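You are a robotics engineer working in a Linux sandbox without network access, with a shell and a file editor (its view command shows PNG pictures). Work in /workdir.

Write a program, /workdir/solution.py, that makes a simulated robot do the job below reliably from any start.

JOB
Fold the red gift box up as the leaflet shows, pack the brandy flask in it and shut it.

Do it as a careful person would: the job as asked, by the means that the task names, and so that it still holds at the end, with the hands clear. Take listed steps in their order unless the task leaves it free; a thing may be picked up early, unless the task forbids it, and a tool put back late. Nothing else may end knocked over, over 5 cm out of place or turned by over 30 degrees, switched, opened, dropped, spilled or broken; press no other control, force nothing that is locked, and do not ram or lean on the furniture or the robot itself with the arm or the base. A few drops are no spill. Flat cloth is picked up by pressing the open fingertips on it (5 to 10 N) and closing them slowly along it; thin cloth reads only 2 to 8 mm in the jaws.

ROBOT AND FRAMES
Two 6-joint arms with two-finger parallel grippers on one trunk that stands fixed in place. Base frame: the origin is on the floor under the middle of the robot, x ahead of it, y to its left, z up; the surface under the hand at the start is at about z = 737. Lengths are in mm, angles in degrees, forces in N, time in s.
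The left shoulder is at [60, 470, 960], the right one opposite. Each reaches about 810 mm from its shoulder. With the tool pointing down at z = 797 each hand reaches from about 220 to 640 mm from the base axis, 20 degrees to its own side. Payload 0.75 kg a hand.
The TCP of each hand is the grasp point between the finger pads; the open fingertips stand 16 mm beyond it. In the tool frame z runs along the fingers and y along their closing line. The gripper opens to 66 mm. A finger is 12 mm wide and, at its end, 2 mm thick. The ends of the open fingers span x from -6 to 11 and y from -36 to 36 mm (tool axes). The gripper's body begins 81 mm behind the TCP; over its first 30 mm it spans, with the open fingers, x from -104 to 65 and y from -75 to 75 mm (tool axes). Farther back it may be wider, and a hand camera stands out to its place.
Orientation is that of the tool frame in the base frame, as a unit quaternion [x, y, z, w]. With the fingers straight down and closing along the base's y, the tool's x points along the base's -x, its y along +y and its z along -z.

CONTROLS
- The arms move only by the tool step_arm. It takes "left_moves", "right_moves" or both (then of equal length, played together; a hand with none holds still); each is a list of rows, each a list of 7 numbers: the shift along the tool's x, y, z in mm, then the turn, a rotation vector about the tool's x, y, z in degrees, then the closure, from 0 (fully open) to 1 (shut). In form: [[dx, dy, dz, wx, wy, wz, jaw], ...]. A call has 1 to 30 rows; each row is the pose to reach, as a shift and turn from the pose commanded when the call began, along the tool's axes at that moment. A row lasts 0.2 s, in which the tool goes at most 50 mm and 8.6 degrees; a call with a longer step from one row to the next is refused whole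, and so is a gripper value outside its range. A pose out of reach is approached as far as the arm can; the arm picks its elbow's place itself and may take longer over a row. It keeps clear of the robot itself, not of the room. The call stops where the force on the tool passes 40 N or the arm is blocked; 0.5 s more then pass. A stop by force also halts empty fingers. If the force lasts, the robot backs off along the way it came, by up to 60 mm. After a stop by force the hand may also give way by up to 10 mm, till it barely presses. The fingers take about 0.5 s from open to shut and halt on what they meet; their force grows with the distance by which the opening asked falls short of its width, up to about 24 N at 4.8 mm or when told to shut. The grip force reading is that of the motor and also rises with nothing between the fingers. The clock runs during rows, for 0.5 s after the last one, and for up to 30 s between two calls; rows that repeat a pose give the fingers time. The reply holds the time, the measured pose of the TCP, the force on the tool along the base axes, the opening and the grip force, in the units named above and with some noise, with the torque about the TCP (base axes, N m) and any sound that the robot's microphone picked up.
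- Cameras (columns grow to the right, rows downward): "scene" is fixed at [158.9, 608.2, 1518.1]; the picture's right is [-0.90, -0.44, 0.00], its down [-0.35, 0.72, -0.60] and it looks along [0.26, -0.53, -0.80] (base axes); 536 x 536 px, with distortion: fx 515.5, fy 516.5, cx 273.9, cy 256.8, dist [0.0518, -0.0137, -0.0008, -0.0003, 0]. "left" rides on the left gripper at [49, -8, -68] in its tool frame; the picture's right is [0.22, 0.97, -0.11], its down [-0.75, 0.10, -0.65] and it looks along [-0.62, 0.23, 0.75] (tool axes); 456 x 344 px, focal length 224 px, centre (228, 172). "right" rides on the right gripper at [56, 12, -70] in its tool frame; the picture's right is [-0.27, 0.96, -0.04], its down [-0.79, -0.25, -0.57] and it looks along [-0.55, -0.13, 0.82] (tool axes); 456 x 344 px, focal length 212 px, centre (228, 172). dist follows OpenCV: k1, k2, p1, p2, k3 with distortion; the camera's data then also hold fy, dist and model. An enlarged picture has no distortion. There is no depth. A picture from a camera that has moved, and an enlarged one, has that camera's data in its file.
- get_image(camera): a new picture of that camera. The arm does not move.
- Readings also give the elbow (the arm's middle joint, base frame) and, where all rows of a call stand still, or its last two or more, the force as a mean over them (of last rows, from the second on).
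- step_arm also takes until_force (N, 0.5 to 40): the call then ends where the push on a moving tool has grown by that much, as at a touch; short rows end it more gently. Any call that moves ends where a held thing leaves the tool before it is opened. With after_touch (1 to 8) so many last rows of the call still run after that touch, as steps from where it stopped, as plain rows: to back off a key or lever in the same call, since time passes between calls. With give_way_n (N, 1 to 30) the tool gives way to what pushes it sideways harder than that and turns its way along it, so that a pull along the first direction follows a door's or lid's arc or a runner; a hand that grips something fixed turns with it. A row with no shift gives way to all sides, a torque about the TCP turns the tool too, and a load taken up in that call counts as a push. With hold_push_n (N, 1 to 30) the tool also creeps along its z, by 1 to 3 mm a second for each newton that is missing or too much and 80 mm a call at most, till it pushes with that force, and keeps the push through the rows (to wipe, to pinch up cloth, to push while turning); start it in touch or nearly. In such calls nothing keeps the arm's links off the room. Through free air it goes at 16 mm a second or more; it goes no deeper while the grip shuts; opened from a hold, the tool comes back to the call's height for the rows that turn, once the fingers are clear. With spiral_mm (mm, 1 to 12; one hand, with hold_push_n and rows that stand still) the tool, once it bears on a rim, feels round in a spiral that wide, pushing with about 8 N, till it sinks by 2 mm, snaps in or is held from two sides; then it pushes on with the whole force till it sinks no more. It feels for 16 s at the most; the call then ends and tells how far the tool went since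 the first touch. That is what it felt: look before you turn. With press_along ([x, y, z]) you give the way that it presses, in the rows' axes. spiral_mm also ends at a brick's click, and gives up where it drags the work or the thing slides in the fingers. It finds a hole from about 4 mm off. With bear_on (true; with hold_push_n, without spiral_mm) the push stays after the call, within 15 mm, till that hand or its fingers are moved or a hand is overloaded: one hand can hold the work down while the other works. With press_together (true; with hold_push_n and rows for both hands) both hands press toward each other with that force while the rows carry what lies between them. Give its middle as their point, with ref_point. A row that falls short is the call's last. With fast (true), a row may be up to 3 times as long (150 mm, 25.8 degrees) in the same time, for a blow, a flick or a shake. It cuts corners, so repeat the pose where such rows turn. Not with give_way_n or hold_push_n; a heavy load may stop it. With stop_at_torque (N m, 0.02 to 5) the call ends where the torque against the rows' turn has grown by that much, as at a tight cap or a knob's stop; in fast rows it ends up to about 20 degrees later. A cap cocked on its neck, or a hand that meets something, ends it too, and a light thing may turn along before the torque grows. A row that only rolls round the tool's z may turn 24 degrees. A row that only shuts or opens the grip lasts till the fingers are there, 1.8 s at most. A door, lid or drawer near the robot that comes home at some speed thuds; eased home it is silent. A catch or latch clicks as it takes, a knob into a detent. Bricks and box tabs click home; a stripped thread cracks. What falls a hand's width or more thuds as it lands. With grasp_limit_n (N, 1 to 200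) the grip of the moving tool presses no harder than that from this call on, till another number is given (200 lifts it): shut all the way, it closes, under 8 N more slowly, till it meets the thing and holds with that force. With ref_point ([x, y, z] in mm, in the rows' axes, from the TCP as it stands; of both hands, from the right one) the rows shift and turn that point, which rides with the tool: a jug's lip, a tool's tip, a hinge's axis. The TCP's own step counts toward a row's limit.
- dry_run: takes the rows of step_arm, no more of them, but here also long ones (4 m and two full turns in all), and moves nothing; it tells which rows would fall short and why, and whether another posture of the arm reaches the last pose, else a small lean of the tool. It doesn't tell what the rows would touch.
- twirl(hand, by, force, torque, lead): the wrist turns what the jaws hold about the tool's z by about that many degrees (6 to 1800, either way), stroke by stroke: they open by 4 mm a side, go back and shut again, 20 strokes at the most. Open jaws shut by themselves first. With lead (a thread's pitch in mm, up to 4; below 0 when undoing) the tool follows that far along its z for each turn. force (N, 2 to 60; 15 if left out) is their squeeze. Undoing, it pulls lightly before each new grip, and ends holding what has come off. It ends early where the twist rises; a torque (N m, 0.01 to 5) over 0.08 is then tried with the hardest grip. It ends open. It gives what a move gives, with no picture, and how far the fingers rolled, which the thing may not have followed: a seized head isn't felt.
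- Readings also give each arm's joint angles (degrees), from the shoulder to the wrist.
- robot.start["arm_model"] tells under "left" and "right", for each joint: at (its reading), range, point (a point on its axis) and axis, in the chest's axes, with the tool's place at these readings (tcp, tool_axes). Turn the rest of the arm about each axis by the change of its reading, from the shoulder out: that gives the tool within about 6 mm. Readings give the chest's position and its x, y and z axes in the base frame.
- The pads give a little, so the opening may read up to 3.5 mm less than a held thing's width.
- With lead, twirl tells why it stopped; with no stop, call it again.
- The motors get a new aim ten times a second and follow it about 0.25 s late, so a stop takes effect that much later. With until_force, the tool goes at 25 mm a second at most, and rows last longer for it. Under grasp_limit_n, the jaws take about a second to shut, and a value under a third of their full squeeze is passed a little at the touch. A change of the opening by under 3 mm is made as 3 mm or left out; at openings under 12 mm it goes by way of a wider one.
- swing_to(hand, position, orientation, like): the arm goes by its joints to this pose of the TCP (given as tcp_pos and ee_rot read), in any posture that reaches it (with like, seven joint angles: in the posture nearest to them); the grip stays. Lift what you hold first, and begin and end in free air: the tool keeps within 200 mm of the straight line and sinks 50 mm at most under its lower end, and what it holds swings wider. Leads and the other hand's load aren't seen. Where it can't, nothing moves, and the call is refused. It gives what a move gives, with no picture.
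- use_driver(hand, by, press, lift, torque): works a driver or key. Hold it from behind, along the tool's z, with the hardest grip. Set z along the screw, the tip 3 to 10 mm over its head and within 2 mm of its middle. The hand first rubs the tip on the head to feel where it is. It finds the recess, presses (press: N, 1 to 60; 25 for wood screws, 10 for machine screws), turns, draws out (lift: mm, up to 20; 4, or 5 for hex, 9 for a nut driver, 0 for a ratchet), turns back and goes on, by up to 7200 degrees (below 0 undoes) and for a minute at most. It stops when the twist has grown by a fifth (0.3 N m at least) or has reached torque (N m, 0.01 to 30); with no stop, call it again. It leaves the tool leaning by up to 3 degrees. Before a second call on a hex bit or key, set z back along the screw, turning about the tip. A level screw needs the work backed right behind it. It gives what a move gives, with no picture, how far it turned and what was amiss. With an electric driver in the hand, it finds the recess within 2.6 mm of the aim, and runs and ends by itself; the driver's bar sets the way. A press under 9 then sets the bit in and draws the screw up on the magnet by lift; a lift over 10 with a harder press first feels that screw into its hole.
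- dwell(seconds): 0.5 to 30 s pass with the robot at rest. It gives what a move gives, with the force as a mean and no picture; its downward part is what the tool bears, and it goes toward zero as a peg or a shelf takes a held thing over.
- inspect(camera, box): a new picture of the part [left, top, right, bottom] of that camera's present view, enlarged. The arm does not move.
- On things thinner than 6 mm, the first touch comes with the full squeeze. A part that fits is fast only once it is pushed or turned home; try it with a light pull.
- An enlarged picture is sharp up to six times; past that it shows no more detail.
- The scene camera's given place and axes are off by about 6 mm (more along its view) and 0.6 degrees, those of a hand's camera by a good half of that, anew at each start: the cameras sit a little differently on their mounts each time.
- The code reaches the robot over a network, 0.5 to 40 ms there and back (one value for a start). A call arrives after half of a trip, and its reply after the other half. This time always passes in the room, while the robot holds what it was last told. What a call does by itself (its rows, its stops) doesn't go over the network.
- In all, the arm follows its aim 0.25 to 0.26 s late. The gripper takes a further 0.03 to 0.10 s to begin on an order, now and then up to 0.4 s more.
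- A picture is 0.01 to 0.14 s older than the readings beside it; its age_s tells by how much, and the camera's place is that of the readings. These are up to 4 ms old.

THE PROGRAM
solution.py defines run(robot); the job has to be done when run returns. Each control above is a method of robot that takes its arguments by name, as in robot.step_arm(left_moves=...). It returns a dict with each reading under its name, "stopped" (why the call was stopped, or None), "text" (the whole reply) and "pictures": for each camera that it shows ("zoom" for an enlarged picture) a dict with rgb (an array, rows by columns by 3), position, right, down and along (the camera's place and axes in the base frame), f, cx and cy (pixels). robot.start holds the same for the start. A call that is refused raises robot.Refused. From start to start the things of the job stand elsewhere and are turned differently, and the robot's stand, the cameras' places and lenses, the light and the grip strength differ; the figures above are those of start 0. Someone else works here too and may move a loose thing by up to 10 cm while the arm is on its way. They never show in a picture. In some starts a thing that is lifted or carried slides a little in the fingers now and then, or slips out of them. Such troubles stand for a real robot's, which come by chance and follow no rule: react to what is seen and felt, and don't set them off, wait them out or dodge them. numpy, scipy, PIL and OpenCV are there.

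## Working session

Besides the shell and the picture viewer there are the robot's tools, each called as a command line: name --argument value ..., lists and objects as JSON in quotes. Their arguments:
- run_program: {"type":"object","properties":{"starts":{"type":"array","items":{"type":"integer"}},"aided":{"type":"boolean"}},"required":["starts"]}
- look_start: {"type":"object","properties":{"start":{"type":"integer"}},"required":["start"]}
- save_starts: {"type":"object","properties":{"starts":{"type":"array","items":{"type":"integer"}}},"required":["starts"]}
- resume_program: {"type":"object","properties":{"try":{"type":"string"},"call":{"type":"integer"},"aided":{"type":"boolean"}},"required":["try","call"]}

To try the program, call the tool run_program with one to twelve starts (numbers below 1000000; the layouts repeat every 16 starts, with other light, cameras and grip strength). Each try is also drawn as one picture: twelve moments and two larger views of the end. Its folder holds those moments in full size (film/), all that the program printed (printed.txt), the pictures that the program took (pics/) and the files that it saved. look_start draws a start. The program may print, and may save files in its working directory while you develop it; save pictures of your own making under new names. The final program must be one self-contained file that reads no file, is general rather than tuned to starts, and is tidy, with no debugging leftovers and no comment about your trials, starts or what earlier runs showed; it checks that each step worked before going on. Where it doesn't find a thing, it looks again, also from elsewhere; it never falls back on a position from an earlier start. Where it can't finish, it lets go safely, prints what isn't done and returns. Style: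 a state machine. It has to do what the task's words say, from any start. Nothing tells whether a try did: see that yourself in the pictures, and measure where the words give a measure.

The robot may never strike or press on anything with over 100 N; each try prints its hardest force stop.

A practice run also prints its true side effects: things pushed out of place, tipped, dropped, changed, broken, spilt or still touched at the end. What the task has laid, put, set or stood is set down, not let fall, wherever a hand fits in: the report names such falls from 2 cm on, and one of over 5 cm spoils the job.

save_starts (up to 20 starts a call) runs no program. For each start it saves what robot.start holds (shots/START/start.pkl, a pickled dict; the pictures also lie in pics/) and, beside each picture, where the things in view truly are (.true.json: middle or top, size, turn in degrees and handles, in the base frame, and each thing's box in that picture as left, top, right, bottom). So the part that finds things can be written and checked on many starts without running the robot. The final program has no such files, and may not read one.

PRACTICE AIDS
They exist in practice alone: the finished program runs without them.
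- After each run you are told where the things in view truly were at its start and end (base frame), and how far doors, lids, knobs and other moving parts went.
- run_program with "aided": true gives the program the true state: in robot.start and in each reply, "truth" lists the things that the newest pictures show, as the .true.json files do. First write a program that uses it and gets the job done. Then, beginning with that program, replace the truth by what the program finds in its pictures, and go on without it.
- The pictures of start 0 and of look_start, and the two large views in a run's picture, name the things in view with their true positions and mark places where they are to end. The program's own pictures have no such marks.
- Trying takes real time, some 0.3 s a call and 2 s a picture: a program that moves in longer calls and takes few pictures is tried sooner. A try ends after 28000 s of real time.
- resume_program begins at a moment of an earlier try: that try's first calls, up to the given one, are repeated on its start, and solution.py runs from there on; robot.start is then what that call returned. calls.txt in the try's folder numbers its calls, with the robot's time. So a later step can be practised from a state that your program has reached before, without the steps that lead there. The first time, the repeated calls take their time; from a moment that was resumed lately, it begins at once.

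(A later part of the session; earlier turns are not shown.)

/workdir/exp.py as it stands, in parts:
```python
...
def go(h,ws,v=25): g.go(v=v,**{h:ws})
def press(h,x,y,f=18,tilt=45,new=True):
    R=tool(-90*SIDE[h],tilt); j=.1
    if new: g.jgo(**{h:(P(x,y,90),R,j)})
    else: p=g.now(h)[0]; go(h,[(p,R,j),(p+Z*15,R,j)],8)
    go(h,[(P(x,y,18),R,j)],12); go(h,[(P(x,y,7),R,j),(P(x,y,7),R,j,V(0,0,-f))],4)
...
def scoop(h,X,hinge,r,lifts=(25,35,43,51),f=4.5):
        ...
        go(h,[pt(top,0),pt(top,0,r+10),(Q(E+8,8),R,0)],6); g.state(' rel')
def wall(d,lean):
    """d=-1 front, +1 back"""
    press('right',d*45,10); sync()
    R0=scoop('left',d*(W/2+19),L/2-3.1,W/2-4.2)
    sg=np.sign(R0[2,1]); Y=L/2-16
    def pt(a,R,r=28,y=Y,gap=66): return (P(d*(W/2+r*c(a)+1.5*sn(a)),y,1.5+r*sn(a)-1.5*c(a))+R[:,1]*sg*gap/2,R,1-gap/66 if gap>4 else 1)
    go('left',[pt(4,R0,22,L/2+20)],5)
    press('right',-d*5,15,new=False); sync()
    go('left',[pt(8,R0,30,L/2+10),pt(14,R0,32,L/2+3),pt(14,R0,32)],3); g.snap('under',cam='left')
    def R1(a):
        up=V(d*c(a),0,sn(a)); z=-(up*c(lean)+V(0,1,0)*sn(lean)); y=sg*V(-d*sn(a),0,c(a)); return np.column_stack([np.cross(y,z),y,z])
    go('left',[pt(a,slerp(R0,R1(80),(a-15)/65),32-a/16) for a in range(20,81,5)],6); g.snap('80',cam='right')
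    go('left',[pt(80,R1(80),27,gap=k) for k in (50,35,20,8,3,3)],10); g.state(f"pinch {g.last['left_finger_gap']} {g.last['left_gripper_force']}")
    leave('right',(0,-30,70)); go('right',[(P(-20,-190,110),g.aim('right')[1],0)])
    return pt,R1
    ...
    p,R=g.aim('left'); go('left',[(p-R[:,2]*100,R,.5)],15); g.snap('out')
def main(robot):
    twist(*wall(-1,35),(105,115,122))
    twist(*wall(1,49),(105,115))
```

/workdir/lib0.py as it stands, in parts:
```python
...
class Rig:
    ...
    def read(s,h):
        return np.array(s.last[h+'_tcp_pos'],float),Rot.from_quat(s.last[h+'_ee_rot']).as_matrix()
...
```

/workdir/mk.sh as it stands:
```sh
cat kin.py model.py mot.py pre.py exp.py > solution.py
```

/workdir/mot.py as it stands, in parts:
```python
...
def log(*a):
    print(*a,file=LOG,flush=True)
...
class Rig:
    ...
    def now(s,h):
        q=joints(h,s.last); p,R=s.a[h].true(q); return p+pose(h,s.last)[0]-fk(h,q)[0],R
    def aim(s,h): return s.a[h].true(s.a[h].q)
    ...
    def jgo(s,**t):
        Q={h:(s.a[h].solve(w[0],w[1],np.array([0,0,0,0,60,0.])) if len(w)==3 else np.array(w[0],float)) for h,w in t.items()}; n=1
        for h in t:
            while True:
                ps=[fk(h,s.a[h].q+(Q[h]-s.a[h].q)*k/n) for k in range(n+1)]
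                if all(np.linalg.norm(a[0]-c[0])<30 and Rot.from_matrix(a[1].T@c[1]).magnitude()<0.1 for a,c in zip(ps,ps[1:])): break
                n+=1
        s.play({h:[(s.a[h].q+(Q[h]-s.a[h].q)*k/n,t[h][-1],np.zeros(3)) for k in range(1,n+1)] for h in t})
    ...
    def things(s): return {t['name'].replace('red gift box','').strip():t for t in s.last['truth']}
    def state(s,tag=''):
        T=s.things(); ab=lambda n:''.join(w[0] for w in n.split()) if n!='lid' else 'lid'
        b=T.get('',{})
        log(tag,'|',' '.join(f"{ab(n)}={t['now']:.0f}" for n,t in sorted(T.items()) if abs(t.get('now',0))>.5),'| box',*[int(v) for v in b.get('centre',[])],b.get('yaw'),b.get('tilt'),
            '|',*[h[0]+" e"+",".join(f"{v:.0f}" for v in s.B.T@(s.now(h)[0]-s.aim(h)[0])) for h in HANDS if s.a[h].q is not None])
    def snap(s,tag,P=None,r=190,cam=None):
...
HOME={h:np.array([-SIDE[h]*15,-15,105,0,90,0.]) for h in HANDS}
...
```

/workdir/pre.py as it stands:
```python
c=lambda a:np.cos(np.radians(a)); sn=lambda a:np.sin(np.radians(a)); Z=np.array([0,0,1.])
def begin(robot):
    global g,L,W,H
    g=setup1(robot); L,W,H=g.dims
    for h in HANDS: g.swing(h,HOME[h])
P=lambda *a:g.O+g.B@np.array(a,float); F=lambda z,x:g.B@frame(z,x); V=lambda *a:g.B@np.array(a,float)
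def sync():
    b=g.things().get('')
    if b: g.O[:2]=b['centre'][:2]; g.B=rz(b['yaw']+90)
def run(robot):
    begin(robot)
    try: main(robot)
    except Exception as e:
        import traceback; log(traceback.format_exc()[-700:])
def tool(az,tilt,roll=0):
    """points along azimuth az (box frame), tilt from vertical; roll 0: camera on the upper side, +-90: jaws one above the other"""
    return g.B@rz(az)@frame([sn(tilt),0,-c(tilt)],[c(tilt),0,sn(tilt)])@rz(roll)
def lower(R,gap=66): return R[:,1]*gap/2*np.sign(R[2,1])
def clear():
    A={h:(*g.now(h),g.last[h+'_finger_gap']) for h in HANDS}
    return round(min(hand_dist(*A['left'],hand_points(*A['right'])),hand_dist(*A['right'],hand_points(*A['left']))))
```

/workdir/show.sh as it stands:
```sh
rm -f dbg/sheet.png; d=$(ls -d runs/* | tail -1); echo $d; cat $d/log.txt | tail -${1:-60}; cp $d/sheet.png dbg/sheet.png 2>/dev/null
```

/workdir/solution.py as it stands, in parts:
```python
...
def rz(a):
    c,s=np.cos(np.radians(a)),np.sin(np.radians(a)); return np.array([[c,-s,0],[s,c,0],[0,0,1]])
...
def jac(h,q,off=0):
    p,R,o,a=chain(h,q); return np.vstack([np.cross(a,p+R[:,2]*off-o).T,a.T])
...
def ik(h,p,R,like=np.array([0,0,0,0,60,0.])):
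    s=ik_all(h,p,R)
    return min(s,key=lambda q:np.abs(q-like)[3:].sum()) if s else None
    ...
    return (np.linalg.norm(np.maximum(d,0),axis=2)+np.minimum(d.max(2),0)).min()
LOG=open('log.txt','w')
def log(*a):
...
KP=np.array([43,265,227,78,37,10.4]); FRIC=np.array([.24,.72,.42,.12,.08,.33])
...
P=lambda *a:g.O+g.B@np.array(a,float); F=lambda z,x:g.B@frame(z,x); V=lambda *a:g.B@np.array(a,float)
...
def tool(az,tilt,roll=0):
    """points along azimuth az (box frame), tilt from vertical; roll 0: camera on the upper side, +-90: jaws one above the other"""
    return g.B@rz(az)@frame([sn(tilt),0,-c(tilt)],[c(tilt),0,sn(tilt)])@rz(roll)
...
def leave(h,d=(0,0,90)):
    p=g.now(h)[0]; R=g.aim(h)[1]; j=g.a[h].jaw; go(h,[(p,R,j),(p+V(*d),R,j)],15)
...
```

View /workdir/dbg/sheet.png

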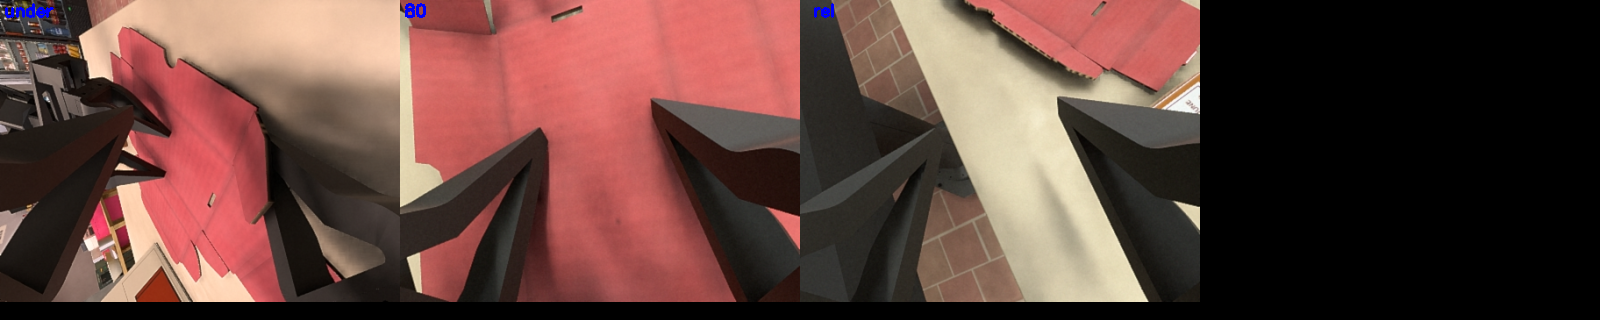

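```bash
cd /workdir && cat > t6.py <<'E'
exec(open('solution.py').read().replace("open('log.txt','w')","None"))
class X: pass
g=X(); g.O=np.array([386,-28,742.]); g.B=rz(-14.1)
def K(h,p,R):
    q=ik(h,p-R[:,2]*16,R); J=jac(h,q,16)[:3]; C=J@np.diag(1/KP)@J.T/1000; return g.B.T@np.linalg.inv(C)@g.B,q
np.set_printoptions(precision=2)
for p,R,es in (((-80,80,10),tool(-90,55,90),[(5,14,-6)]),((-55,80,28),tool(-90,35,0),[(-6,16,-16),(6,19,-15)]),((-22,143,40),tool(-90,55,90),[(3,6,-1),(5,12,-5)])):
    k,q=K('left',P(*p),R); print(k,q,[k@e for e in es])
E
python t6.py
```

```text
[[ 0.82 -0.74 -0.49]
 [-0.74  0.99  0.59]
 [-0.49  0.59  0.98]] [-36.43  42.46 109.72 -90.57  49.27  55.27] [array([-3.33,  6.67, -0.1 ])]
[[ 0.64 -0.53 -0.49]
 [-0.53  0.72  0.52]
 [-0.49  0.52  1.19]] [-41.68  36.52 100.34 -54.22  38.81 -75.29] [array([-4.51,  6.45, -7.74]), array([  1.1 ,   2.74, -10.9 ])]
[[ 0.8  -0.53 -0.33]
 [-0.53  0.59  0.3 ]
 [-0.33  0.3   0.8 ]] [-25.5   41.47 101.52 -74.95  56.25  44.8 ] [array([-0.43,  1.65, -0.01]), array([-0.68,  2.94, -2.1 ])]
```

```bash
cd /workdir
python - <<'E'
s=open('exp.py').read()
i=s.index('def wall(')
open('pre.py','a').write(s[:i])
open('exp.py','w').write('''def main(robot):
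    press('right',-45,-20); sync(); X=-(W/2+19); e=L/2-3.1
    R=scoop('left',X,e,W/2-4.2); o=lower(R)
    pt=lambda a,r=33:(P(X,e+r*c(a)+1.5*sn(a),1.5+r*sn(a)-1.5*c(a))+o,R,0)
    A=lambda:g.things().get('left front ear',{'now':-99})['now']
    cur=5
    for a,hold in ((40,0),(60,0),(60,0),(60,10),(75,0),(90,0),(90,0),(90,25),(105,0),(120,0),(135,0),(150,0),(165,0),(178,0)):
        go('left',[pt(b) for b in np.linspace(cur,a,8)],8); top=A()
        if hold: g.last=robot.dwell(seconds=hold)
        err=g.B.T@(g.now('left')[0]-g.aim('left')[0]); cur=max(3,a*.62-32)
        go('left',[pt(b) for b in np.linspace(a,cur,8)],8); r=A(); g.last=robot.dwell(seconds=3)
        log(a,hold,'top',top,'rest',r,A(),err)
    g.last=robot.dwell(seconds=30); log(A()); g.snap('end'); g.snap('end',cam='left')
''')
E
sh mk.sh; python fake.py | cut -c1-300
```

```text
push -19.0 ; 40 0 top -99 rest -99 -99 [ 1.4 -1.   8.6] ; 60 0 top -99 rest -99 -99 [ 3.  -1.6  9.9] ; 60 0 top -99 rest -99 -99 [ 3.  -1.6  9.9] ; 60 10 top -99 rest -99 -99 [ 3.  -1.6  9.9] ; 75 0 top -99 rest -99 -99 [ 3.  -1.8 10.2] ; 90 0 top -99 rest -99 -99 [ 1.5 -1.2  4.2] ; 90 0 top -99 res
```

run_program --starts '[1]' --aided true

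```text
start 1: the program ran to its end; ended at 211 s after 61 calls; force stops 0; side effects: gift box front is still touched; picture: runs/021_start1/film.png
truly, at the start (base frame, mm): red gift box middle [386.0, -28.0, 744.0], turned -104.0 degrees; brandy flask middle [417.0, -240.0, 755.0], turned -163.0 degrees; red gift box inside top [390.0, -29.0, 745.0], turned -104.0 degrees; red gift box left front ear middle [345.0, 97.0, 744.0], turned to -0.0 degrees (shut 90.0, open 0.0); red gift box left outer wall middle [414.0, 85.0, 744.0], turned to -0.0 degrees (shut 90.0, open 0.0); red gift box left wall top middle [420.0, 110.0, 744.0], turned to 0.0 degrees (shut 90.0, open 0.0); red gift box left inner wall middle [426.0, 134.0, 744.0], turned to 0.0 degrees (shut 90.0, open 0.0); red gift box front wall middle [317.0, -11.0, 744.0], turned to 0.0 degrees (shut 90.0, open 0.0); red gift box left back ear middle [481.0, 63.0, 744.0], turned to 0.0 degrees (shut 90.0, open 0.0); red gift box back wall middle [456.0, -46.0, 744.0], turned to -0.0 degrees (shut 90.0, open 0.0); red gift box left lid wing middle [548.0, 33.0, 744.0], turned to 0.0 degrees (shut 90.0, open 0.0); red gift box right inner wall middle [346.0, -191.0, 744.0], turned to 0.0 degrees (shut 90.0, open 0.0); red gift box right front ear middle [291.0, -120.0, 744.0], turned to -0.0 degrees (shut 90.0, open 0.0); red gift box right back ear middle [427.0, -154.0, 744.0], turned to 0.0 degrees (shut 90.0, open 0.0); red gift box right wall top middle [352.0, -167.0, 744.0], turned to 0.0 degrees (shut 90.0, open 0.0); red gift box right outer wall middle [358.0, -142.0, 744.0], turned to -0.0 degrees (shut 90.0, open 0.0)
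truly, at the end (base frame, mm): red gift box middle [386.0, -27.0, 744.0], turned -104.0 degrees; brandy flask middle [417.0, -240.0, 755.0], turned -163.0 degrees; red gift box inside top [390.0, -28.0, 745.0], turned -104.0 degrees; red gift box left front ear middle [340.0, 77.0, 765.0], turned to 93.5 degrees (shut 90.0, open 0.0); red gift box front wall middle [317.0, -10.0, 744.0], turned to -0.0 degrees (shut 90.0, open 0.0); red gift box right front ear middle [291.0, -118.0, 744.0], turned to 0.0 degrees (shut 90.0, open 0.0); red gift box right outer wall middle [358.0, -140.0, 744.0], turned to 0.0 degrees (shut 90.0, open 0.0); red gift box left outer wall middle [415.0, 86.0, 744.0], turned to -0.0 degrees (shut 90.0, open 0.0); red gift box left wall top middle [421.0, 111.0, 744.0], turned to -0.0 degrees (shut 90.0, open 0.0); red gift box right wall top middle [352.0, -165.0, 744.0], turned to -0.0 degrees (shut 90.0, open 0.0); red gift box back wall middle [456.0, -44.0, 744.0], turned to -0.0 degrees (shut 90.0, open 0.0); red gift box left inner wall middle [427.0, 136.0, 744.0], turned to -0.0 degrees (shut 90.0, open 0.0); red gift box right back ear middle [427.0, -153.0, 744.0], turned to 0.0 degrees (shut 90.0, open 0.0); red gift box right inner wall middle [346.0, -189.0, 744.0], turned to -0.0 degrees (shut 90.0, open 0.0); red gift box left back ear middle [482.0, 64.0, 744.0], turned to -0.0 degrees (shut 90.0, open 0.0); red gift box lid middle [524.0, -61.0, 744.0], turned to 0.0 degrees (shut 90.0, open 0.0)
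truly, parts that move: red gift box left front ear turns from 90 (shut) to 0 (open) degrees: -0 at the start, -0 to 172 on the way, 93.5 at the end; red gift box left outer wall turns from 90 (shut) to 0 (open) degrees: -0 at the start, -0 to -0 on the way, -0 at the end; red gift box left wall top turns from 90 (shut) to 0 (open) degrees: 0 at the start, 0 to 0 on the way, -0 at the end; red gift box left inner wall turns from 90 (shut) to 0 (open) degrees: 0 at the start, 0 to 0 on the way, -0 at the end; red gift box front wall turns from 90 (shut) to 0 (open) degrees: 0 at the start, 0 to 0 on the way, -0 at the end; red gift box left back ear turns from 90 (shut) to 0 (open) degrees: 0 at the start, 0 to 0 on the way, -0 at the end; red gift box back wall turns from 90 (shut) to 0 (open) degrees: -0 at the start, -0 to -0 on the way, -0 at the end; red gift box left lid wing turns from 90 (shut) to 0 (open) degrees: 0 at the start, 0 to 0 on the way, 0 at the end
```

```bash
cd /workdir && sh show.sh
```

```text
runs/021_start1
push 0.1 |  | box 386 -27 744 -104.0 0 | l e2,3,2 r e0,1,0
 lift25 | lfe=22 | box 386 -27 744 -104.0 0 | l e-1,0,0 r e0,1,0
 rel | lfe=5 | box 386 -27 744 -104.0 0 | l e-2,-1,-0 r e0,1,0
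push -17.2 | lfe=16 | box 386 -27 744 -104.0 0 | l e-11,-14,2 r e0,1,0
40 0 top 34.8 rest 14.5 14.5 [-1.4  2.1 -1.8]
60 0 top 55.4 rest 25.5 25.5 [-0.4  2.1 -1.1]
60 0 top 54.5 rest 26.6 26.6 [ 0.6  2.2 -2.1]
60 10 top 56.1 rest 31.3 31.2 [-0.6  1.7 -1.2]
75 0 top 69.5 rest 34.2 34.2 [ 0.4  3.  -1.3]
90 0 top 86.7 rest 42.3 42.3 [0.5 2.2 1.1]
90 0 top 85.4 rest 44.0 44.0 [ 0.4  2.7 -0.2]
90 25 top 86.2 rest 49.7 49.7 [ 0.6  2.  -0.7]
105 0 top 103.6 rest 53.5 53.5 [ 0.6  1.6 -1.8]
120 0 top 118.5 rest 59.3 59.3 [ 1.5  2.1 -1.6]
135 0 top 135.9 rest 68.7 68.7 [ 0.3  1.2 -0.4]
150 0 top 151.7 rest 77.6 77.5 [1.  1.6 0. ]
165 0 top 167.4 rest 86.4 86.2 [0.8 2.1 0.8]
178 0 top 172.0 rest 93.6 93.6 [3.1 0.6 5.4]
93.5
end | lfe=94 | box 386 -27 744 -104.0 0 | l e-1,-0,-0 r e0,1,0
end | lfe=94 | box 386 -27 744 -104.0 0 | l e-1,-0,-0 r e0,1,0
```

```bash
cd /workdir
cat > exp.py <<'E'
A=lambda n:g.things().get(n,{'now':-99})['now']
def main(robot):
    d=-1; e=L/2-3.1
    press('right',d*45,10); sync()
    R0=scoop('left',d*(W/2+19),e,W/2-4.2)
    sg=np.sign(R0[2,1]); Y=L/2-25
    def pt(a,R,r=32,y=Y,gap=66): return (P(d*(W/2+r*c(a)+1.5*sn(a)),y,1.5+r*sn(a)-1.5*c(a))+R[:,1]*sg*gap/2,R,1-gap/66 if gap>4 else 1)
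    Q=lambda x,y,z:(P(d*(W/2+x),e+y,z)+lower(R0),R0,0)
    go('left',[Q(22,30,3)],5)
    press('right',12,0,new=False); sync()
    go('left',[Q(24,22,15),Q(28,12,19)],5); g.state('a')
    go('left',[Q(30,0,11),Q(30,-7,7)],5); g.state('b')
    go('left',[pt(16,R0)],5); g.snap('under',cam='left')
    go('left',[pt(a,R0) for a in range(20,61,5)],6); g.state('60')
    go('left',[pt(a,R0) for a in range(60,91,5)],6); g.snap('90',cam='left')
    go('left',[pt(a,R0) for a in range(90,29,-10)],6); g.state('rel')
    R=tool(90,45); p=g.now('right')[0]; go('right',[(p,R,.1),(p+Z*15,R,.1),(P(25,0,18),R,.55),(P(25,0,7),R,.55),(P(25,0,7),R,.55,V(0,0,-18))],5); sync()
    go('left',[pt(a,R0) for a in range(30,91,10)],6)
    for a in (100,110,120,135,145,155):
        go('left',[(pt(a,R0)[0]+V(d*5.5,0,0),R0,0)],4); g.state(f'{a}')
    g.last=robot.dwell(seconds=6); g.snap('held')
    go('left',[pt(a,R0) for a in range(150,59,-10)],6); g.snap('rel',cam='left')
    p=g.aim('left')[0]; go('left',[(p+V(-10,60,60),R0,0)]); sync()
    R=tool(-90,30)
    ear=lambda a,r=33,side=1:(P(-W/2+r*sn(a)-side*4*c(a),e+r*c(a)+side*6*sn(a),22),R,1)
    g.jgo(left=(ear(-20)[0]+Z*50,R,1)); go('left',[ear(-20)],10)
    go('left',[ear(a) for a in range(-10,91,10)],6); g.last=robot.dwell(seconds=6); g.state('ear90')
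    go('left',[ear(a) for a in range(90,19,-10)],6); g.state('rel')
    go('left',[(ear(20)[0]+Z*45,R,1),(ear(100)[0]+Z*45,R,1),ear(100,side=-1)],10)
    go('left',[ear(a,side=-1) for a in range(90,-1,-10)],6); g.last=robot.dwell(seconds=10); g.state('ear0')
    go('left',[ear(a,side=-1) for a in range(0,81,10)],6); g.state('rel')
    go('left',[ear(a,side=-1) for a in range(80,-41,-10)],6); g.last=robot.dwell(seconds=10); g.state('ear-40')
    go('left',[ear(a,side=-1) for a in range(-40,81,10)],6); g.state('rel')
    go('left',[ear(a,side=-1) for a in range(80,-111,-10)],6); g.last=robot.dwell(seconds=10); g.snap('ear-110')
    go('left',[ear(a,side=-1) for a in range(-110,81,10)],6); g.state('rel')
E
sh mk.sh; python fake.py
```

```text
   !! {'rq4': 8} ;    !! {'rq4': 8} ; push -19.0 ;    !! {'rtable': -26} ;    !! {'rtable': -5} ; a ; b ; under ; 60 ; 90 ; rel ;    !! {'rtable': -25} ; 100 ; 110 ; 120 ; 135 ; 145 ; 155 ; held ; rel ; ear90 ; rel ; ear0 ; rel ; ear-40 ; rel ; ear-110 ; rel ; 
```

run_program --starts '[1]' --aided true

```text
start 1: the program ran to its end; ended at 170 s after 65 calls; force stops 0; side effects: gift box is still touched; picture: runs/022_start1/film.png
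truly, at the start (base frame, mm): red gift box middle [386.0, -28.0, 744.0], turned -104.0 degrees; brandy flask middle [417.0, -240.0, 755.0], turned -163.0 degrees; red gift box inside top [390.0, -29.0, 745.0], turned -104.0 degrees; red gift box left front ear middle [345.0, 97.0, 744.0], turned to -0.0 degrees (shut 90.0, open 0.0); red gift box left outer wall middle [414.0, 85.0, 744.0], turned to -0.0 degrees (shut 90.0, open 0.0); red gift box left wall top middle [420.0, 110.0, 744.0], turned to 0.0 degrees (shut 90.0, open 0.0); red gift box left inner wall middle [426.0, 134.0, 744.0], turned to 0.0 degrees (shut 90.0, open 0.0); red gift box front wall middle [317.0, -11.0, 744.0], turned to 0.0 degrees (shut 90.0, open 0.0); red gift box left back ear middle [481.0, 63.0, 744.0], turned to 0.0 degrees (shut 90.0, open 0.0); red gift box back wall middle [456.0, -46.0, 744.0], turned to -0.0 degrees (shut 90.0, open 0.0); red gift box left lid wing middle [548.0, 33.0, 744.0], turned to 0.0 degrees (shut 90.0, open 0.0); red gift box right inner wall middle [346.0, -191.0, 744.0], turned to 0.0 degrees (shut 90.0, open 0.0); red gift box right front ear middle [291.0, -120.0, 744.0], turned to -0.0 degrees (shut 90.0, open 0.0); red gift box right back ear middle [427.0, -154.0, 744.0], turned to 0.0 degrees (shut 90.0, open 0.0); red gift box right wall top middle [352.0, -167.0, 744.0], turned to 0.0 degrees (shut 90.0, open 0.0); red gift box right outer wall middle [358.0, -142.0, 744.0], turned to -0.0 degrees (shut 90.0, open 0.0)
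truly, at the end (base frame, mm): red gift box middle [401.0, -51.0, 744.0], turned -97.0 degrees; brandy flask middle [437.0, -266.0, 755.0], turned -146.0 degrees; red gift box inside top [405.0, -52.0, 745.0], turned -97.0 degrees; red gift box left outer wall middle [416.0, 65.0, 744.0], turned to 0.4 degrees (shut 90.0, open 0.0); red gift box left wall top middle [419.0, 90.0, 744.0], turned to -0.0 degrees (shut 90.0, open 0.0); red gift box back wall middle [473.0, -60.0, 744.0], turned to 0.0 degrees (shut 90.0, open 0.0); red gift box left front ear middle [346.0, 64.0, 758.0], turned to 36.7 degrees (shut 90.0, open 0.0); red gift box left inner wall middle [422.0, 115.0, 744.0], turned to -0.0 degrees (shut 90.0, open 0.0); red gift box left back ear middle [485.0, 51.0, 744.0], turned to 0.1 degrees (shut 90.0, open 0.0); red gift box front wall middle [331.0, -43.0, 745.0], turned to 4.0 degrees (shut 90.0, open 0.0); red gift box right outer wall middle [387.0, -167.0, 744.0], turned to 0.3 degrees (shut 90.0, open 0.0); red gift box lid middle [542.0, -68.0, 744.0], turned to -0.0 degrees (shut 90.0, open 0.0); red gift box right back ear middle [458.0, -171.0, 744.0], turned to 1.0 degrees (shut 90.0, open 0.0); red gift box left lid wing middle [555.0, 29.0, 744.0], turned to 0.0 degrees (shut 90.0, open 0.0); red gift box right front ear middle [318.0, -154.0, 745.0], turned to 0.1 degrees (shut 90.0, open 0.0); red gift box right wall top middle [384.0, -193.0, 744.0], turned to 0.2 degrees (shut 90.0, open 0.0)
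truly, parts that move: red gift box left front ear turns from 90 (shut) to 0 (open) degrees: -0 at the start, -0 to 71.3 on the way, 36.7 at the end; red gift box left outer wall turns from 90 (shut) to 0 (open) degrees: -0 at the start, -0 to 1 on the way, 0.4 at the end; red gift box left wall top turns from 90 (shut) to 0 (open) degrees: 0 at the start, 0 to 0 on the way, -0 at the end; red gift box left inner wall turns from 90 (shut) to 0 (open) degrees: 0 at the start, 0 to 0 on the way, -0 at the end; red gift box front wall turns from 90 (shut) to 0 (open) degrees: 0 at the start, 0 to 19.2 on the way, 4 at the end; red gift box left back ear turns from 90 (shut) to 0 (open) degrees: 0 at the start, 0 to 0.1 on the way, 0.1 at the end; red gift box back wall turns from 90 (shut) to 0 (open) degrees: -0 at the start, -0 to 4.8 on the way, 0 at the end; red gift box left lid wing turns from 90 (shut) to 0 (open) degrees: 0 at the start, 0 to 0 on the way, 0 at the end
```

```bash
cd /workdir && sh show.sh
```

```text
runs/022_start1
push -0.2 |  | box 386 -27 744 -104.0 0 | l e1,3,2 r e0,1,0
 lift25 |  | box 386 -27 744 -104.0 0 | l e-12,-13,0 r e0,1,0
 rel |  | box 386 -27 744 -104.0 0 | l e-2,-1,-1 r e0,1,0
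push -0.1 |  | box 386 -27 744 -104.0 0 | l e1,3,2 r e0,1,0
 lift35 |  | box 386 -27 744 -104.0 0 | l e-12,-10,-3 r e-0,1,0
 rel |  | box 386 -27 744 -104.0 0 | l e-3,-1,-2 r e-0,1,0
push -0.1 |  | box 386 -27 744 -104.0 0 | l e0,3,2 r e-0,1,0
 lift43 |  | box 386 -27 744 -104.0 0 | l e-9,-9,-2 r e0,1,0
 rel |  | box 386 -27 744 -104.0 0 | l e-1,-0,-1 r e0,1,0
push -0.0 |  | box 386 -27 744 -104.0 0 | l e2,3,2 r e-0,1,0
 lift51 | lfe=43 | box 386 -27 744 -104.0 0 | l e-2,3,-1 r e0,1,0
 rel | lfe=19 | box 386 -27 744 -104.0 0 | l e-1,-0,-1 r e0,1,0
push -19.2 | lfe=19 | box 386 -27 744 -104.0 0 | l e-13,-16,2 r e0,1,0
a | lfe=47 | box 387 -25 744 -104.0 0 | l e2,4,-2 r e1,0,-0
b | fw=1 lfe=36 | box 387 -25 744 -104.0 0 | l e4,10,-4 r e1,0,-0
under | fw=5 lfe=38 | box 387 -25 744 -104.0 0 | l e8,21,-7 r e1,-0,-0
60 | fw=12 lfe=42 | box 389 -26 744 -105.0 0 | l e-3,20,-24 r e3,-0,-0
90 | fw=19 lfe=42 row=1 | box 397 -31 745 -107.0 1 | l e-6,19,-25 r e12,-3,1
rel | fw=12 lfe=38 | box 394 -29 744 -104.0 0 | l e10,18,-11 r e9,-3,-0
100 | bw=5 fw=18 lfe=46 low=1 rbe=1 row=1 | box 399 -46 748 -99.0 5 | l e-13,7,-18 r e13,-3,3
110 | bw=4 fw=19 lfe=46 low=1 rbe=1 row=1 | box 402 -49 747 -100.0 4 | l e-14,6,-17 r e13,-3,3
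120 | bw=3 fw=19 lfe=45 low=1 rbe=1 row=1 | box 405 -51 746 -101.0 3 | l e-15,5,-17 r e14,-4,3
135 | bw=1 fw=19 lfe=44 low=1 rbe=1 | box 409 -55 745 -103.0 1 | l e-15,4,-16 r e19,-7,1
145 | fw=18 lfe=42 low=1 rbe=1 | box 410 -56 744 -103.0 0 | l e-15,4,-16 r e21,-9,0
155 | fw=14 lfe=39 low=1 rbe=1 | box 410 -56 744 -103.0 0 | l e-13,4,-14 r e21,-9,0
held | fw=14 lfe=39 low=1 rbe=1 | box 410 -56 744 -103.0 0 | l e-12,4,-14 r e21,-9,0
rel | fw=6 lfe=60 low=1 rbe=1 | box 409 -56 744 -103.0 0 | l e-0,0,-0 r e20,-9,0
ear90 | fw=6 lfe=36 low=1 rbe=1 | box 409 -56 744 -103.0 0 | l e0,0,-2 r e21,-8,0
rel | fw=6 lfe=36 low=1 rbe=1 | box 409 -56 744 -103.0 0 | l e-0,1,-1 r e21,-8,0
ear0 | fw=6 lfe=36 low=1 rbe=1 | box 409 -56 744 -103.0 0 | l e-1,0,-1 r e20,-7,0
rel | fw=6 lfe=36 low=1 rbe=1 | box 409 -56 744 -103.0 0 | l e-1,-0,-1 r e20,-7,0
ear-40 | lfe=39 rbe=1 | box 407 -55 744 -101.0 0 | l e10,7,3 r e18,-6,-0
rel | fw=4 lfe=38 rbe=1 | box 407 -55 744 -101.0 0 | l e0,1,-1 r e18,-6,-0
ear-110 | lfe=71 rbe=1 | box 406 -54 744 -101.0 0 | l e26,14,10 r e16,-6,-0
rel | fw=4 lfe=37 rbe=1 | box 401 -51 744 -97.0 0 | l e-0,1,-1 r e12,-4,-0
```

```bash
cd /workdir
cat >> pre.py <<'E'
A=lambda n:g.things().get(n,{'now':-99})['now']
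def stiff(h):
    a=g.a[h]; J=jac(h,a.q+a.off,16)[:3]; return np.linalg.inv(J@np.diag(1/KP)@J.T/1000)
def servo(h,ws,fmax=10,gain=.7,F0=None,tags={}):
    Fv=g.a[h].F.copy() if F0 is None else F0
    for i,w in enumerate(ws):
        go(h,[(*w,Fv)],8)
        if i in tags: g.state(f'{tags[i]} F{g.B.T@Fv}')
        Fv=Fv+gain*stiff(h)@(g.aim(h)[0]-g.now(h)[0]); Fv*=min(1,fmax/np.linalg.norm(Fv))
E
cat > exp.py <<'E'
def main(robot):
    d=-1; e=L/2-3.1
    press('right',d*50,10,20); sync()
    R0=scoop('left',d*(W/2+19),e,W/2-4.2,(28,28,28,33),6.5)
    sg=np.sign(R0[2,1]); Y=L/2-25
    def pt(a,r=33,y=Y): return (P(d*(W/2+r*c(a)+1.5*sn(a)+5.5),y,.7+r*sn(a)-1.5*c(a))+lower(R0),R0,0)
    Q=lambda x,y,z,*f:(P(d*(W/2+x),e+y,z)+lower(R0),R0,0,V(*(f or (0,0,0))))
    go('left',[Q(22,30,3)],5)
    press('right',d*10,20,20,new=False); sync()
    go('left',[Q(26,18,4),Q(34,4,3)],5); g.state('a')
    go('left',[Q(34,0,2,0,-4.5,0)],5); g.snap('wedge',cam='left')
    for f in range(1,13):
        go('left',[Q(34,0,min(8,2+2*f),0,-3.5,f)],5); g.state(f'f{f}')
        if (g.now('left')[0]-lower(R0)-g.O)[2]>15: break
    aa=[35,40,45,50,55,60,65,70,75,80,85,90,90,90]
    servo('left',[pt(a,y=max(Y,e-2-(a-35)*.5)) for a in aa],F0=V(1,-1,2),tags={2:45,5:60,8:75,11:90,13:90}); g.snap('90',cam='left')
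    go('left',[pt(a) for a in range(90,29,-10)],6); g.state('rel')
    R=tool(90,45); p=g.now('right')[0]; go('right',[(p,R,.1),(p+Z*15,R,.1),(P(40,15,18),R,.1),(P(40,15,7),R,.1),(P(40,15,7),R,.1,V(-1,0,-20))],5); sync()
    aa=list(range(40,156,5))+[155]*6
    servo('left',[pt(a) for a in aa],tags={i:aa[i] for i in (10,12,14,16,18,20,23,29)}); g.snap('held')
    go('left',[pt(a) for a in range(150,59,-10)],6); g.snap('rel',cam='left')
    p=g.aim('left')[0]; go('left',[(p+V(-10,60,60),R0,0)]); sync()
    if A('front wall')<60: return
    R=tool(-90,30)
    ear=lambda a,r=33,side=1:(P(-W/2+r*sn(a)-side*4*c(a),e+r*c(a)+side*6*sn(a),22),R,1)
    g.jgo(left=(ear(-20)[0]+Z*50,R,1)); go('left',[ear(-20)],10)
    go('left',[ear(a) for a in range(-10,91,10)],6); g.last=robot.dwell(seconds=6); g.state('ear90')
    go('left',[ear(a) for a in range(90,19,-10)],6); g.state('rel')
    go('left',[(ear(20)[0]+Z*45,R,1),(ear(100)[0]+Z*45,R,1),ear(100,side=-1)],10)
    go('left',[ear(a,side=-1) for a in range(90,-1,-10)],6); g.last=robot.dwell(seconds=10); g.state('ear0')
    go('left',[ear(a,side=-1) for a in range(0,81,10)],6); g.state('rel')
    go('left',[ear(a,side=-1) for a in range(80,-41,-10)],6); g.last=robot.dwell(seconds=10); g.state('ear-40')
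    go('left',[ear(a,side=-1) for a in range(-40,81,10)],6); g.state('rel')
    go('left',[ear(a,side=-1) for a in range(80,-111,-10)],6); g.last=robot.dwell(seconds=10); g.snap('ear-110')
    go('left',[ear(a,side=-1) for a in range(-110,81,10)],6); g.state('rel')
E
sh mk.sh; python fake.py
```

```text
   !! {'rq4': 7} ;    !! {'rq4': 7} ; push -25.8 ;    !! {'rtable': -29} ;    !! {'rtable': -8} ; a ; wedge ; f1 ; 45 F[ 1.4 -2.1 -6.1] ; 60 F[ 0.4 -1.  -5.8] ; 75 F[-0.3  0.5  0.9] ; 90 F[-0.1 -0.4  0.7] ; 90 F[-0.1 -0.6  0.6] ; 90 ; rel ;    !! {'rtable': -29} ; 90 F[-0.  -0.6  0.4] ; 100 F[-0.  -0.6  0.6] ; 110 F[-0.  -0.6  0.6] ; 120 F[-0.  -0.6  0.6] ; 130 F[ 0.  -0.6  0.6] ; 140 F[ 0.  -0.6  0.6] ; 155 F[ 0.  -0.6  0.6] ; 155 F[ 0.  -0.6  0.6] ; held ; rel ; 
```

run_program --starts '[1]' --aided true

```text
start 1: the program ran to its end; ended at 103 s after 85 calls; force stops 0; side effects: gift box is still touched; gift box back is still touched; picture: runs/023_start1/film.png
truly, at the start (base frame, mm): red gift box middle [386.0, -28.0, 744.0], turned -104.0 degrees; brandy flask middle [417.0, -240.0, 755.0], turned -163.0 degrees; red gift box inside top [390.0, -29.0, 745.0], turned -104.0 degrees; red gift box left front ear middle [345.0, 97.0, 744.0], turned to -0.0 degrees (shut 90.0, open 0.0); red gift box left outer wall middle [414.0, 85.0, 744.0], turned to -0.0 degrees (shut 90.0, open 0.0); red gift box left wall top middle [420.0, 110.0, 744.0], turned to 0.0 degrees (shut 90.0, open 0.0); red gift box left inner wall middle [426.0, 134.0, 744.0], turned to 0.0 degrees (shut 90.0, open 0.0); red gift box front wall middle [317.0, -11.0, 744.0], turned to 0.0 degrees (shut 90.0, open 0.0); red gift box left back ear middle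 [481.0, 63.0, 744.0], turned to 0.0 degrees (shut 90.0, open 0.0); red gift box back wall middle [456.0, -46.0, 744.0], turned to -0.0 degrees (shut 90.0, open 0.0); red gift box left lid wing middle [548.0, 33.0, 744.0], turned to 0.0 degrees (shut 90.0, open 0.0); red gift box right inner wall middle [346.0, -191.0, 744.0], turned to 0.0 degrees (shut 90.0, open 0.0); red gift box right front ear middle [291.0, -120.0, 744.0], turned to -0.0 degrees (shut 90.0, open 0.0); red gift box right back ear middle [427.0, -154.0, 744.0], turned to 0.0 degrees (shut 90.0, open 0.0); red gift box right wall top middle [352.0, -167.0, 744.0], turned to 0.0 degrees (shut 90.0, open 0.0); red gift box right outer wall middle [358.0, -142.0, 744.0], turned to -0.0 degrees (shut 90.0, open 0.0)
truly, at the end (base frame, mm): red gift box middle [413.0, -43.0, 744.0], turned -116.0 degrees; brandy flask middle [417.0, -240.0, 755.0], turned -163.0 degrees; red gift box inside top [417.0, -45.0, 745.0], turned -116.0 degrees; red gift box back wall middle [478.0, -75.0, 744.0], turned to -0.0 degrees (shut 90.0, open 0.0); red gift box front wall middle [358.0, -16.0, 762.0], turned to 56.7 degrees (shut 90.0, open 0.0); red gift box left outer wall middle [465.0, 61.0, 744.0], turned to 0.0 degrees (shut 90.0, open 0.0); red gift box left back ear middle [526.0, 26.0, 744.0], turned to 0.1 degrees (shut 90.0, open 0.0); red gift box left front ear middle [414.0, 80.0, 766.0], turned to 20.8 degrees (shut 90.0, open 0.0); red gift box lid middle [540.0, -106.0, 744.0], turned to 0.0 degrees (shut 90.0, open 0.0); red gift box left wall top middle [477.0, 85.0, 744.0], turned to 1.4 degrees (shut 90.0, open 0.0); red gift box right outer wall middle [362.0, -148.0, 744.0], turned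 to 0.7 degrees (shut 90.0, open 0.0); red gift box right back ear middle [427.0, -175.0, 744.0], turned to 0.3 degrees (shut 90.0, open 0.0); red gift box left lid wing middle [585.0, -18.0, 744.0], turned to 0.0 degrees (shut 90.0, open 0.0); red gift box right front ear middle [309.0, -116.0, 762.0], turned to 0.3 degrees (shut 90.0, open 0.0); red gift box left inner wall middle [488.0, 107.0, 744.0], turned to -0.0 degrees (shut 90.0, open 0.0); red gift box right wall top middle [350.0, -171.0, 744.0], turned to 0.0 degrees (shut 90.0, open 0.0)
truly, parts that move: red gift box left front ear turns from 90 (shut) to 0 (open) degrees: -0 at the start, -0 to 42.8 on the way, 20.8 at the end; red gift box left outer wall turns from 90 (shut) to 0 (open) degrees: -0 at the start, -0.6 to 0.1 on the way, 0 at the end; red gift box left wall top turns from 90 (shut) to 0 (open) degrees: 0 at the start, 0 to 1.5 on the way, 1.4 at the end; red gift box left inner wall turns from 90 (shut) to 0 (open) degrees: 0 at the start, 0 to 0 on the way, -0 at the end; red gift box front wall turns from 90 (shut) to 0 (open) degrees: 0 at the start, 0 to 99.4 on the way, 56.7 at the end; red gift box left back ear turns from 90 (shut) to 0 (open) degrees: 0 at the start, 0 to 0.1 on the way, 0.1 at the end; red gift box back wall turns from 90 (shut) to 0 (open) degrees: -0 at the start, -0 to -0 on the way, -0 at the end; red gift box left lid wing turns from 90 (shut) to 0 (open) degrees: 0 at the start, 0 to 0 on the way, 0 at the end
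```

```bash
cd /workdir && sh show.sh
```

```text
runs/023_start1
push -0.4 |  | box 387 -27 744 -104.0 0 | l e1,3,2 r e-0,1,0
 lift28 | lfe=24 | box 387 -27 744 -104.0 0 | l e-2,0,-0 r e-0,1,0
 rel | lfe=7 | box 387 -27 744 -104.0 0 | l e-2,-0,0 r e-0,1,0
push -23.5 | lfe=20 | box 387 -27 744 -104.0 0 | l e-17,-21,3 r e-0,1,0
a | lfe=28 | box 387 -26 744 -104.0 0 | l e1,3,-0 r e2,0,-0
wedge | fw=4 lfe=34 | box 387 -26 744 -104.0 0 | l e-1,0,1 r e2,0,-0
f1 | fw=5 lfe=34 | box 387 -26 744 -104.0 0 | l e-2,-1,-1 r e2,0,-0
f2 | fw=8 lfe=34 | box 387 -26 744 -104.0 0 | l e-3,-1,-2 r e2,0,-0
f3 | fw=10 lfe=35 | box 387 -26 744 -104.0 0 | l e-3,-1,-2 r e2,0,-0
f4 | fw=11 lfe=35 | box 387 -26 744 -104.0 0 | l e-3,-1,-2 r e2,0,-0
f5 | fw=11 lfe=36 | box 387 -26 744 -104.0 0 | l e-3,-1,-1 r e2,0,-0
f6 | fw=11 lfe=36 | box 387 -26 744 -104.0 0 | l e-3,-1,-1 r e2,0,-0
f7 | fw=12 lfe=36 | box 387 -26 744 -104.0 0 | l e-4,-1,-1 r e2,0,-0
f8 | fw=14 lfe=37 | box 387 -26 744 -104.0 0 | l e-4,-1,1 r e2,0,-0
f9 | fw=14 lfe=37 | box 387 -26 744 -104.0 0 | l e-4,-1,1 r e2,0,-0
f10 | fw=15 lfe=37 | box 387 -26 744 -104.0 0 | l e-3,-1,1 r e2,0,-0
f11 | fw=17 lfe=37 | box 387 -26 744 -104.0 0 | l e-3,-1,2 r e2,0,-0
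f12 | fw=17 lfe=37 | box 387 -26 744 -104.0 0 | l e-3,-1,3 r e2,0,-0
45 F[ 5.3 -5.2  5.2] | fw=26 lfe=38 | box 389 -28 744 -105.0 0 | l e-2,6,-7 r e4,-0,-0
60 F[ 5.5 -7.3  4.1] | fw=45 lfe=43 | box 392 -30 744 -105.0 0 | l e3,10,-6 r e7,-1,-0
75 F[ 5.3 -8.4  1.4] | fw=54 lfe=43 | box 395 -34 744 -107.0 0 | l e5,14,-7 r e11,-4,0
90 F[ 5.2 -8.5  1. ] | fw=64 lfe=42 | box 396 -35 744 -108.0 0 | l e4,13,-6 r e13,-4,-0
90 F[ 5.  -8.6  0.9] | fw=64 lfe=42 | box 396 -35 744 -108.0 0 | l e4,13,-6 r e14,-4,-0
90 | fw=64 lfe=42 | box 396 -35 744 -108.0 0 | l e4,13,-6 r e14,-4,-0
rel | fw=33 lfe=21 | box 396 -36 744 -108.0 0 | l e-2,-0,0 r e13,-4,-0
90 F[ 4.7 -3.3  4.3] | fw=81 lfe=27 row=1 | box 404 -38 744 -111.0 0 | l e3,6,-3 r e6,-1,-0
100 F[ 4.4 -4.6  4.8] | fw=90 lfe=22 row=1 | box 404 -38 744 -111.0 0 | l e3,4,2 r e6,-1,-0
110 F[ 4.7 -6.1  2.6] | fw=97 lfe=22 row=1 | box 404 -38 744 -111.0 0 | l e-0,-5,6 r e6,-1,-0
120 F[ 4.7 -5.  -1.8] | fw=99 lfe=21 low=-1 lwt=1 row=1 | box 404 -38 744 -111.0 0 | l e-5,-7,5 r e6,-1,-0
130 F[ 5.4 -3.7 -3.9] | fw=99 lfe=20 lwt=2 row=1 | box 407 -39 744 -112.0 0 | l e-5,-7,2 r e9,-1,-0
140 F[ 6.  -2.3 -4.7] | fw=99 lfe=19 lwt=2 row=1 | box 410 -41 744 -114.0 0 | l e-4,-6,1 r e13,-3,-0
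155 F[ 5.4 -0.2 -3.1] | fw=99 lfe=18 lwt=1 row=1 | box 413 -43 744 -116.0 0 | l e-1,-1,1 r e17,-4,-0
155 F[ 4.6  0.8 -1.1] | fw=99 lfe=17 lwt=1 row=1 | box 413 -43 744 -116.0 0 | l e-0,0,-1 r e17,-4,-0
held | fw=99 lfe=17 lwt=1 row=1 | box 413 -43 744 -116.0 0 | l e-0,0,-1 r e17,-4,-0
rel | fw=57 lfe=21 lwt=1 row=1 | box 413 -43 744 -116.0 0 | l e-0,-0,-1 r e17,-4,-0
```

```bash
cd /workdir
cat >> pre.py <<'E'
def crack(d):
    e=L/2-3.1
    press('right',d*50,10,20); sync()
    R0=scoop('left',d*(W/2+19),e,W/2-4.2,(28,28,28,33),6.5)
    pt=lambda a,*f:(P(d*(W/2+31*c(a)+1.5*sn(a)+4),e-1,.7+31*sn(a)-1.5*c(a))+lower(R0),R0,0,V(*f))
    Q=lambda x,y,z,*f:(P(d*(W/2+x),e+y,z)+lower(R0),R0,0,V(*(f or (0,0,0))))
    go('left',[Q(22,30,3)],5)
    press('right',d*10,20,20,new=False); sync()
    go('left',[Q(26,18,4),Q(35,4,3),Q(35,0,2,0,-4.5,0),Q(35,0,2,0,-4.5,0),Q(34,0,10,0,-3.5,6)],5); g.state('wedge')
    for f in range(8,20,2):
        go('left',[Q(33,0,12,0,-3,f)],5)
        if (g.now('left')[0]-lower(R0)-g.O)[2]>17: break
    g.state(f'f{f}')
    go('left',[pt(40,-d*1.5,-2.5,4),pt(60,-d*3,-2,3)]+[pt(60,-d*3,-2,3)]*12,4); g.state('60')
    go('left',[pt(40,-d*1,-1,1),pt(20,0,0,0),Q(34,50,25),Q(34,70,70)],8); g.state('rel'); sync()
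    return R0
def home(h): leave(h); g.jgo(**{h:(HOME[h],0)})
def squeeze_front(top=150):
    Y=-65; xi=-W/2+19
    def w(t,gap,f=0,z=3,fx=0):
        R=F([-sn(t),0,-c(t)],[0,1,0]); return (P(xi-gap/2*c(t),Y,z+gap/2*sn(t)),R,max(0,1-gap/66),V(fx,0,-f))
    def at(a,r):
        x,z=xi+W/2+r*c(a)+1.5*sn(a),r*sn(a)-1.5*c(a)-1.5; return np.degrees(np.arctan2(z,x)),np.hypot(x,z)
    g.jgo(right=w(5,66,0,70)[:3]); go('right',[w(5,66,0,12)],10); go('right',[w(5,66),w(5,66,18)],4); g.state('straddle')
    go('right',[w(5+k*2,66-k*3.5,18,3,k/5) for k in range(1,11)]+[w(25,31,18,3,2)]*15); g.state('bite1')
    go('right',[w(25-k*2,31+k*7,18) for k in range(1,6)]+[w(15,66),w(15,66,0,10)],4); sync(); g.state('rel')
    xi=-W/2+42
    go('right',[w(15,66,0,10),w(15,66),w(15,66,18)],4)
    for a in (70,90,100,110,120,135,top):
        go('right',[w(*at(a,25),18,3,2.5)]*4); g.state(f"sq{a} {at(a,25)[0]:.0f} {at(a,25)[1]:.1f} {g.last['right_finger_gap']} {g.last['right_gripper_force']}")
    g.last=g.r.dwell(seconds=6); g.snap('held')
    go('right',[w(*at(a,25),18,3,1) for a in (135,120,100,80,60)]+[w(20,60),w(20,60,0,60)],6); g.snap('rel',cam='right'); sync()
E
cat > exp.py <<'E'
def main(robot):
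    crack(-1); home('left'); leave('right'); squeeze_front()
    R0=crack(1)
E
sh mk.sh; python fake.py
```

```text
   !! {'rq4': 7} ;    !! {'rq4': 7} ; push -25.8 ;    !! {'rtable': -29} ;    !! {'rtable': -8} ; wedge ; f8 ; 60 ; rel ;    !! {'rtable': -29} ; straddle ; bite1 ; rel ; sq70 22 56.2 56.22460062365007 0 ; sq90 28 49.4 49.441885077330944 0 ; sq100 31 45.6 45.58818493319917 0 ; sq110 33 41.5 41.49268528344739 0 ; sq120 34 37.2 37.221194172044065 0 ; sq135 34 30.7 30.683158651504982 0 ; sq150 30 24.4 24.422316387592076 0 ; held ; rel ; push -42.1 ;    !! {'rtable': -29} ;    !! {'rtable': -8} ; wedge ; f8 ; 60 ; rel ; 
```

```bash
cd /workdir && sed -i "s/press('right',d\*10,20,20,new=False)/press('right',d*12,20,20,new=False)/" pre.py && sh mk.sh
```

```text
(no output)
```

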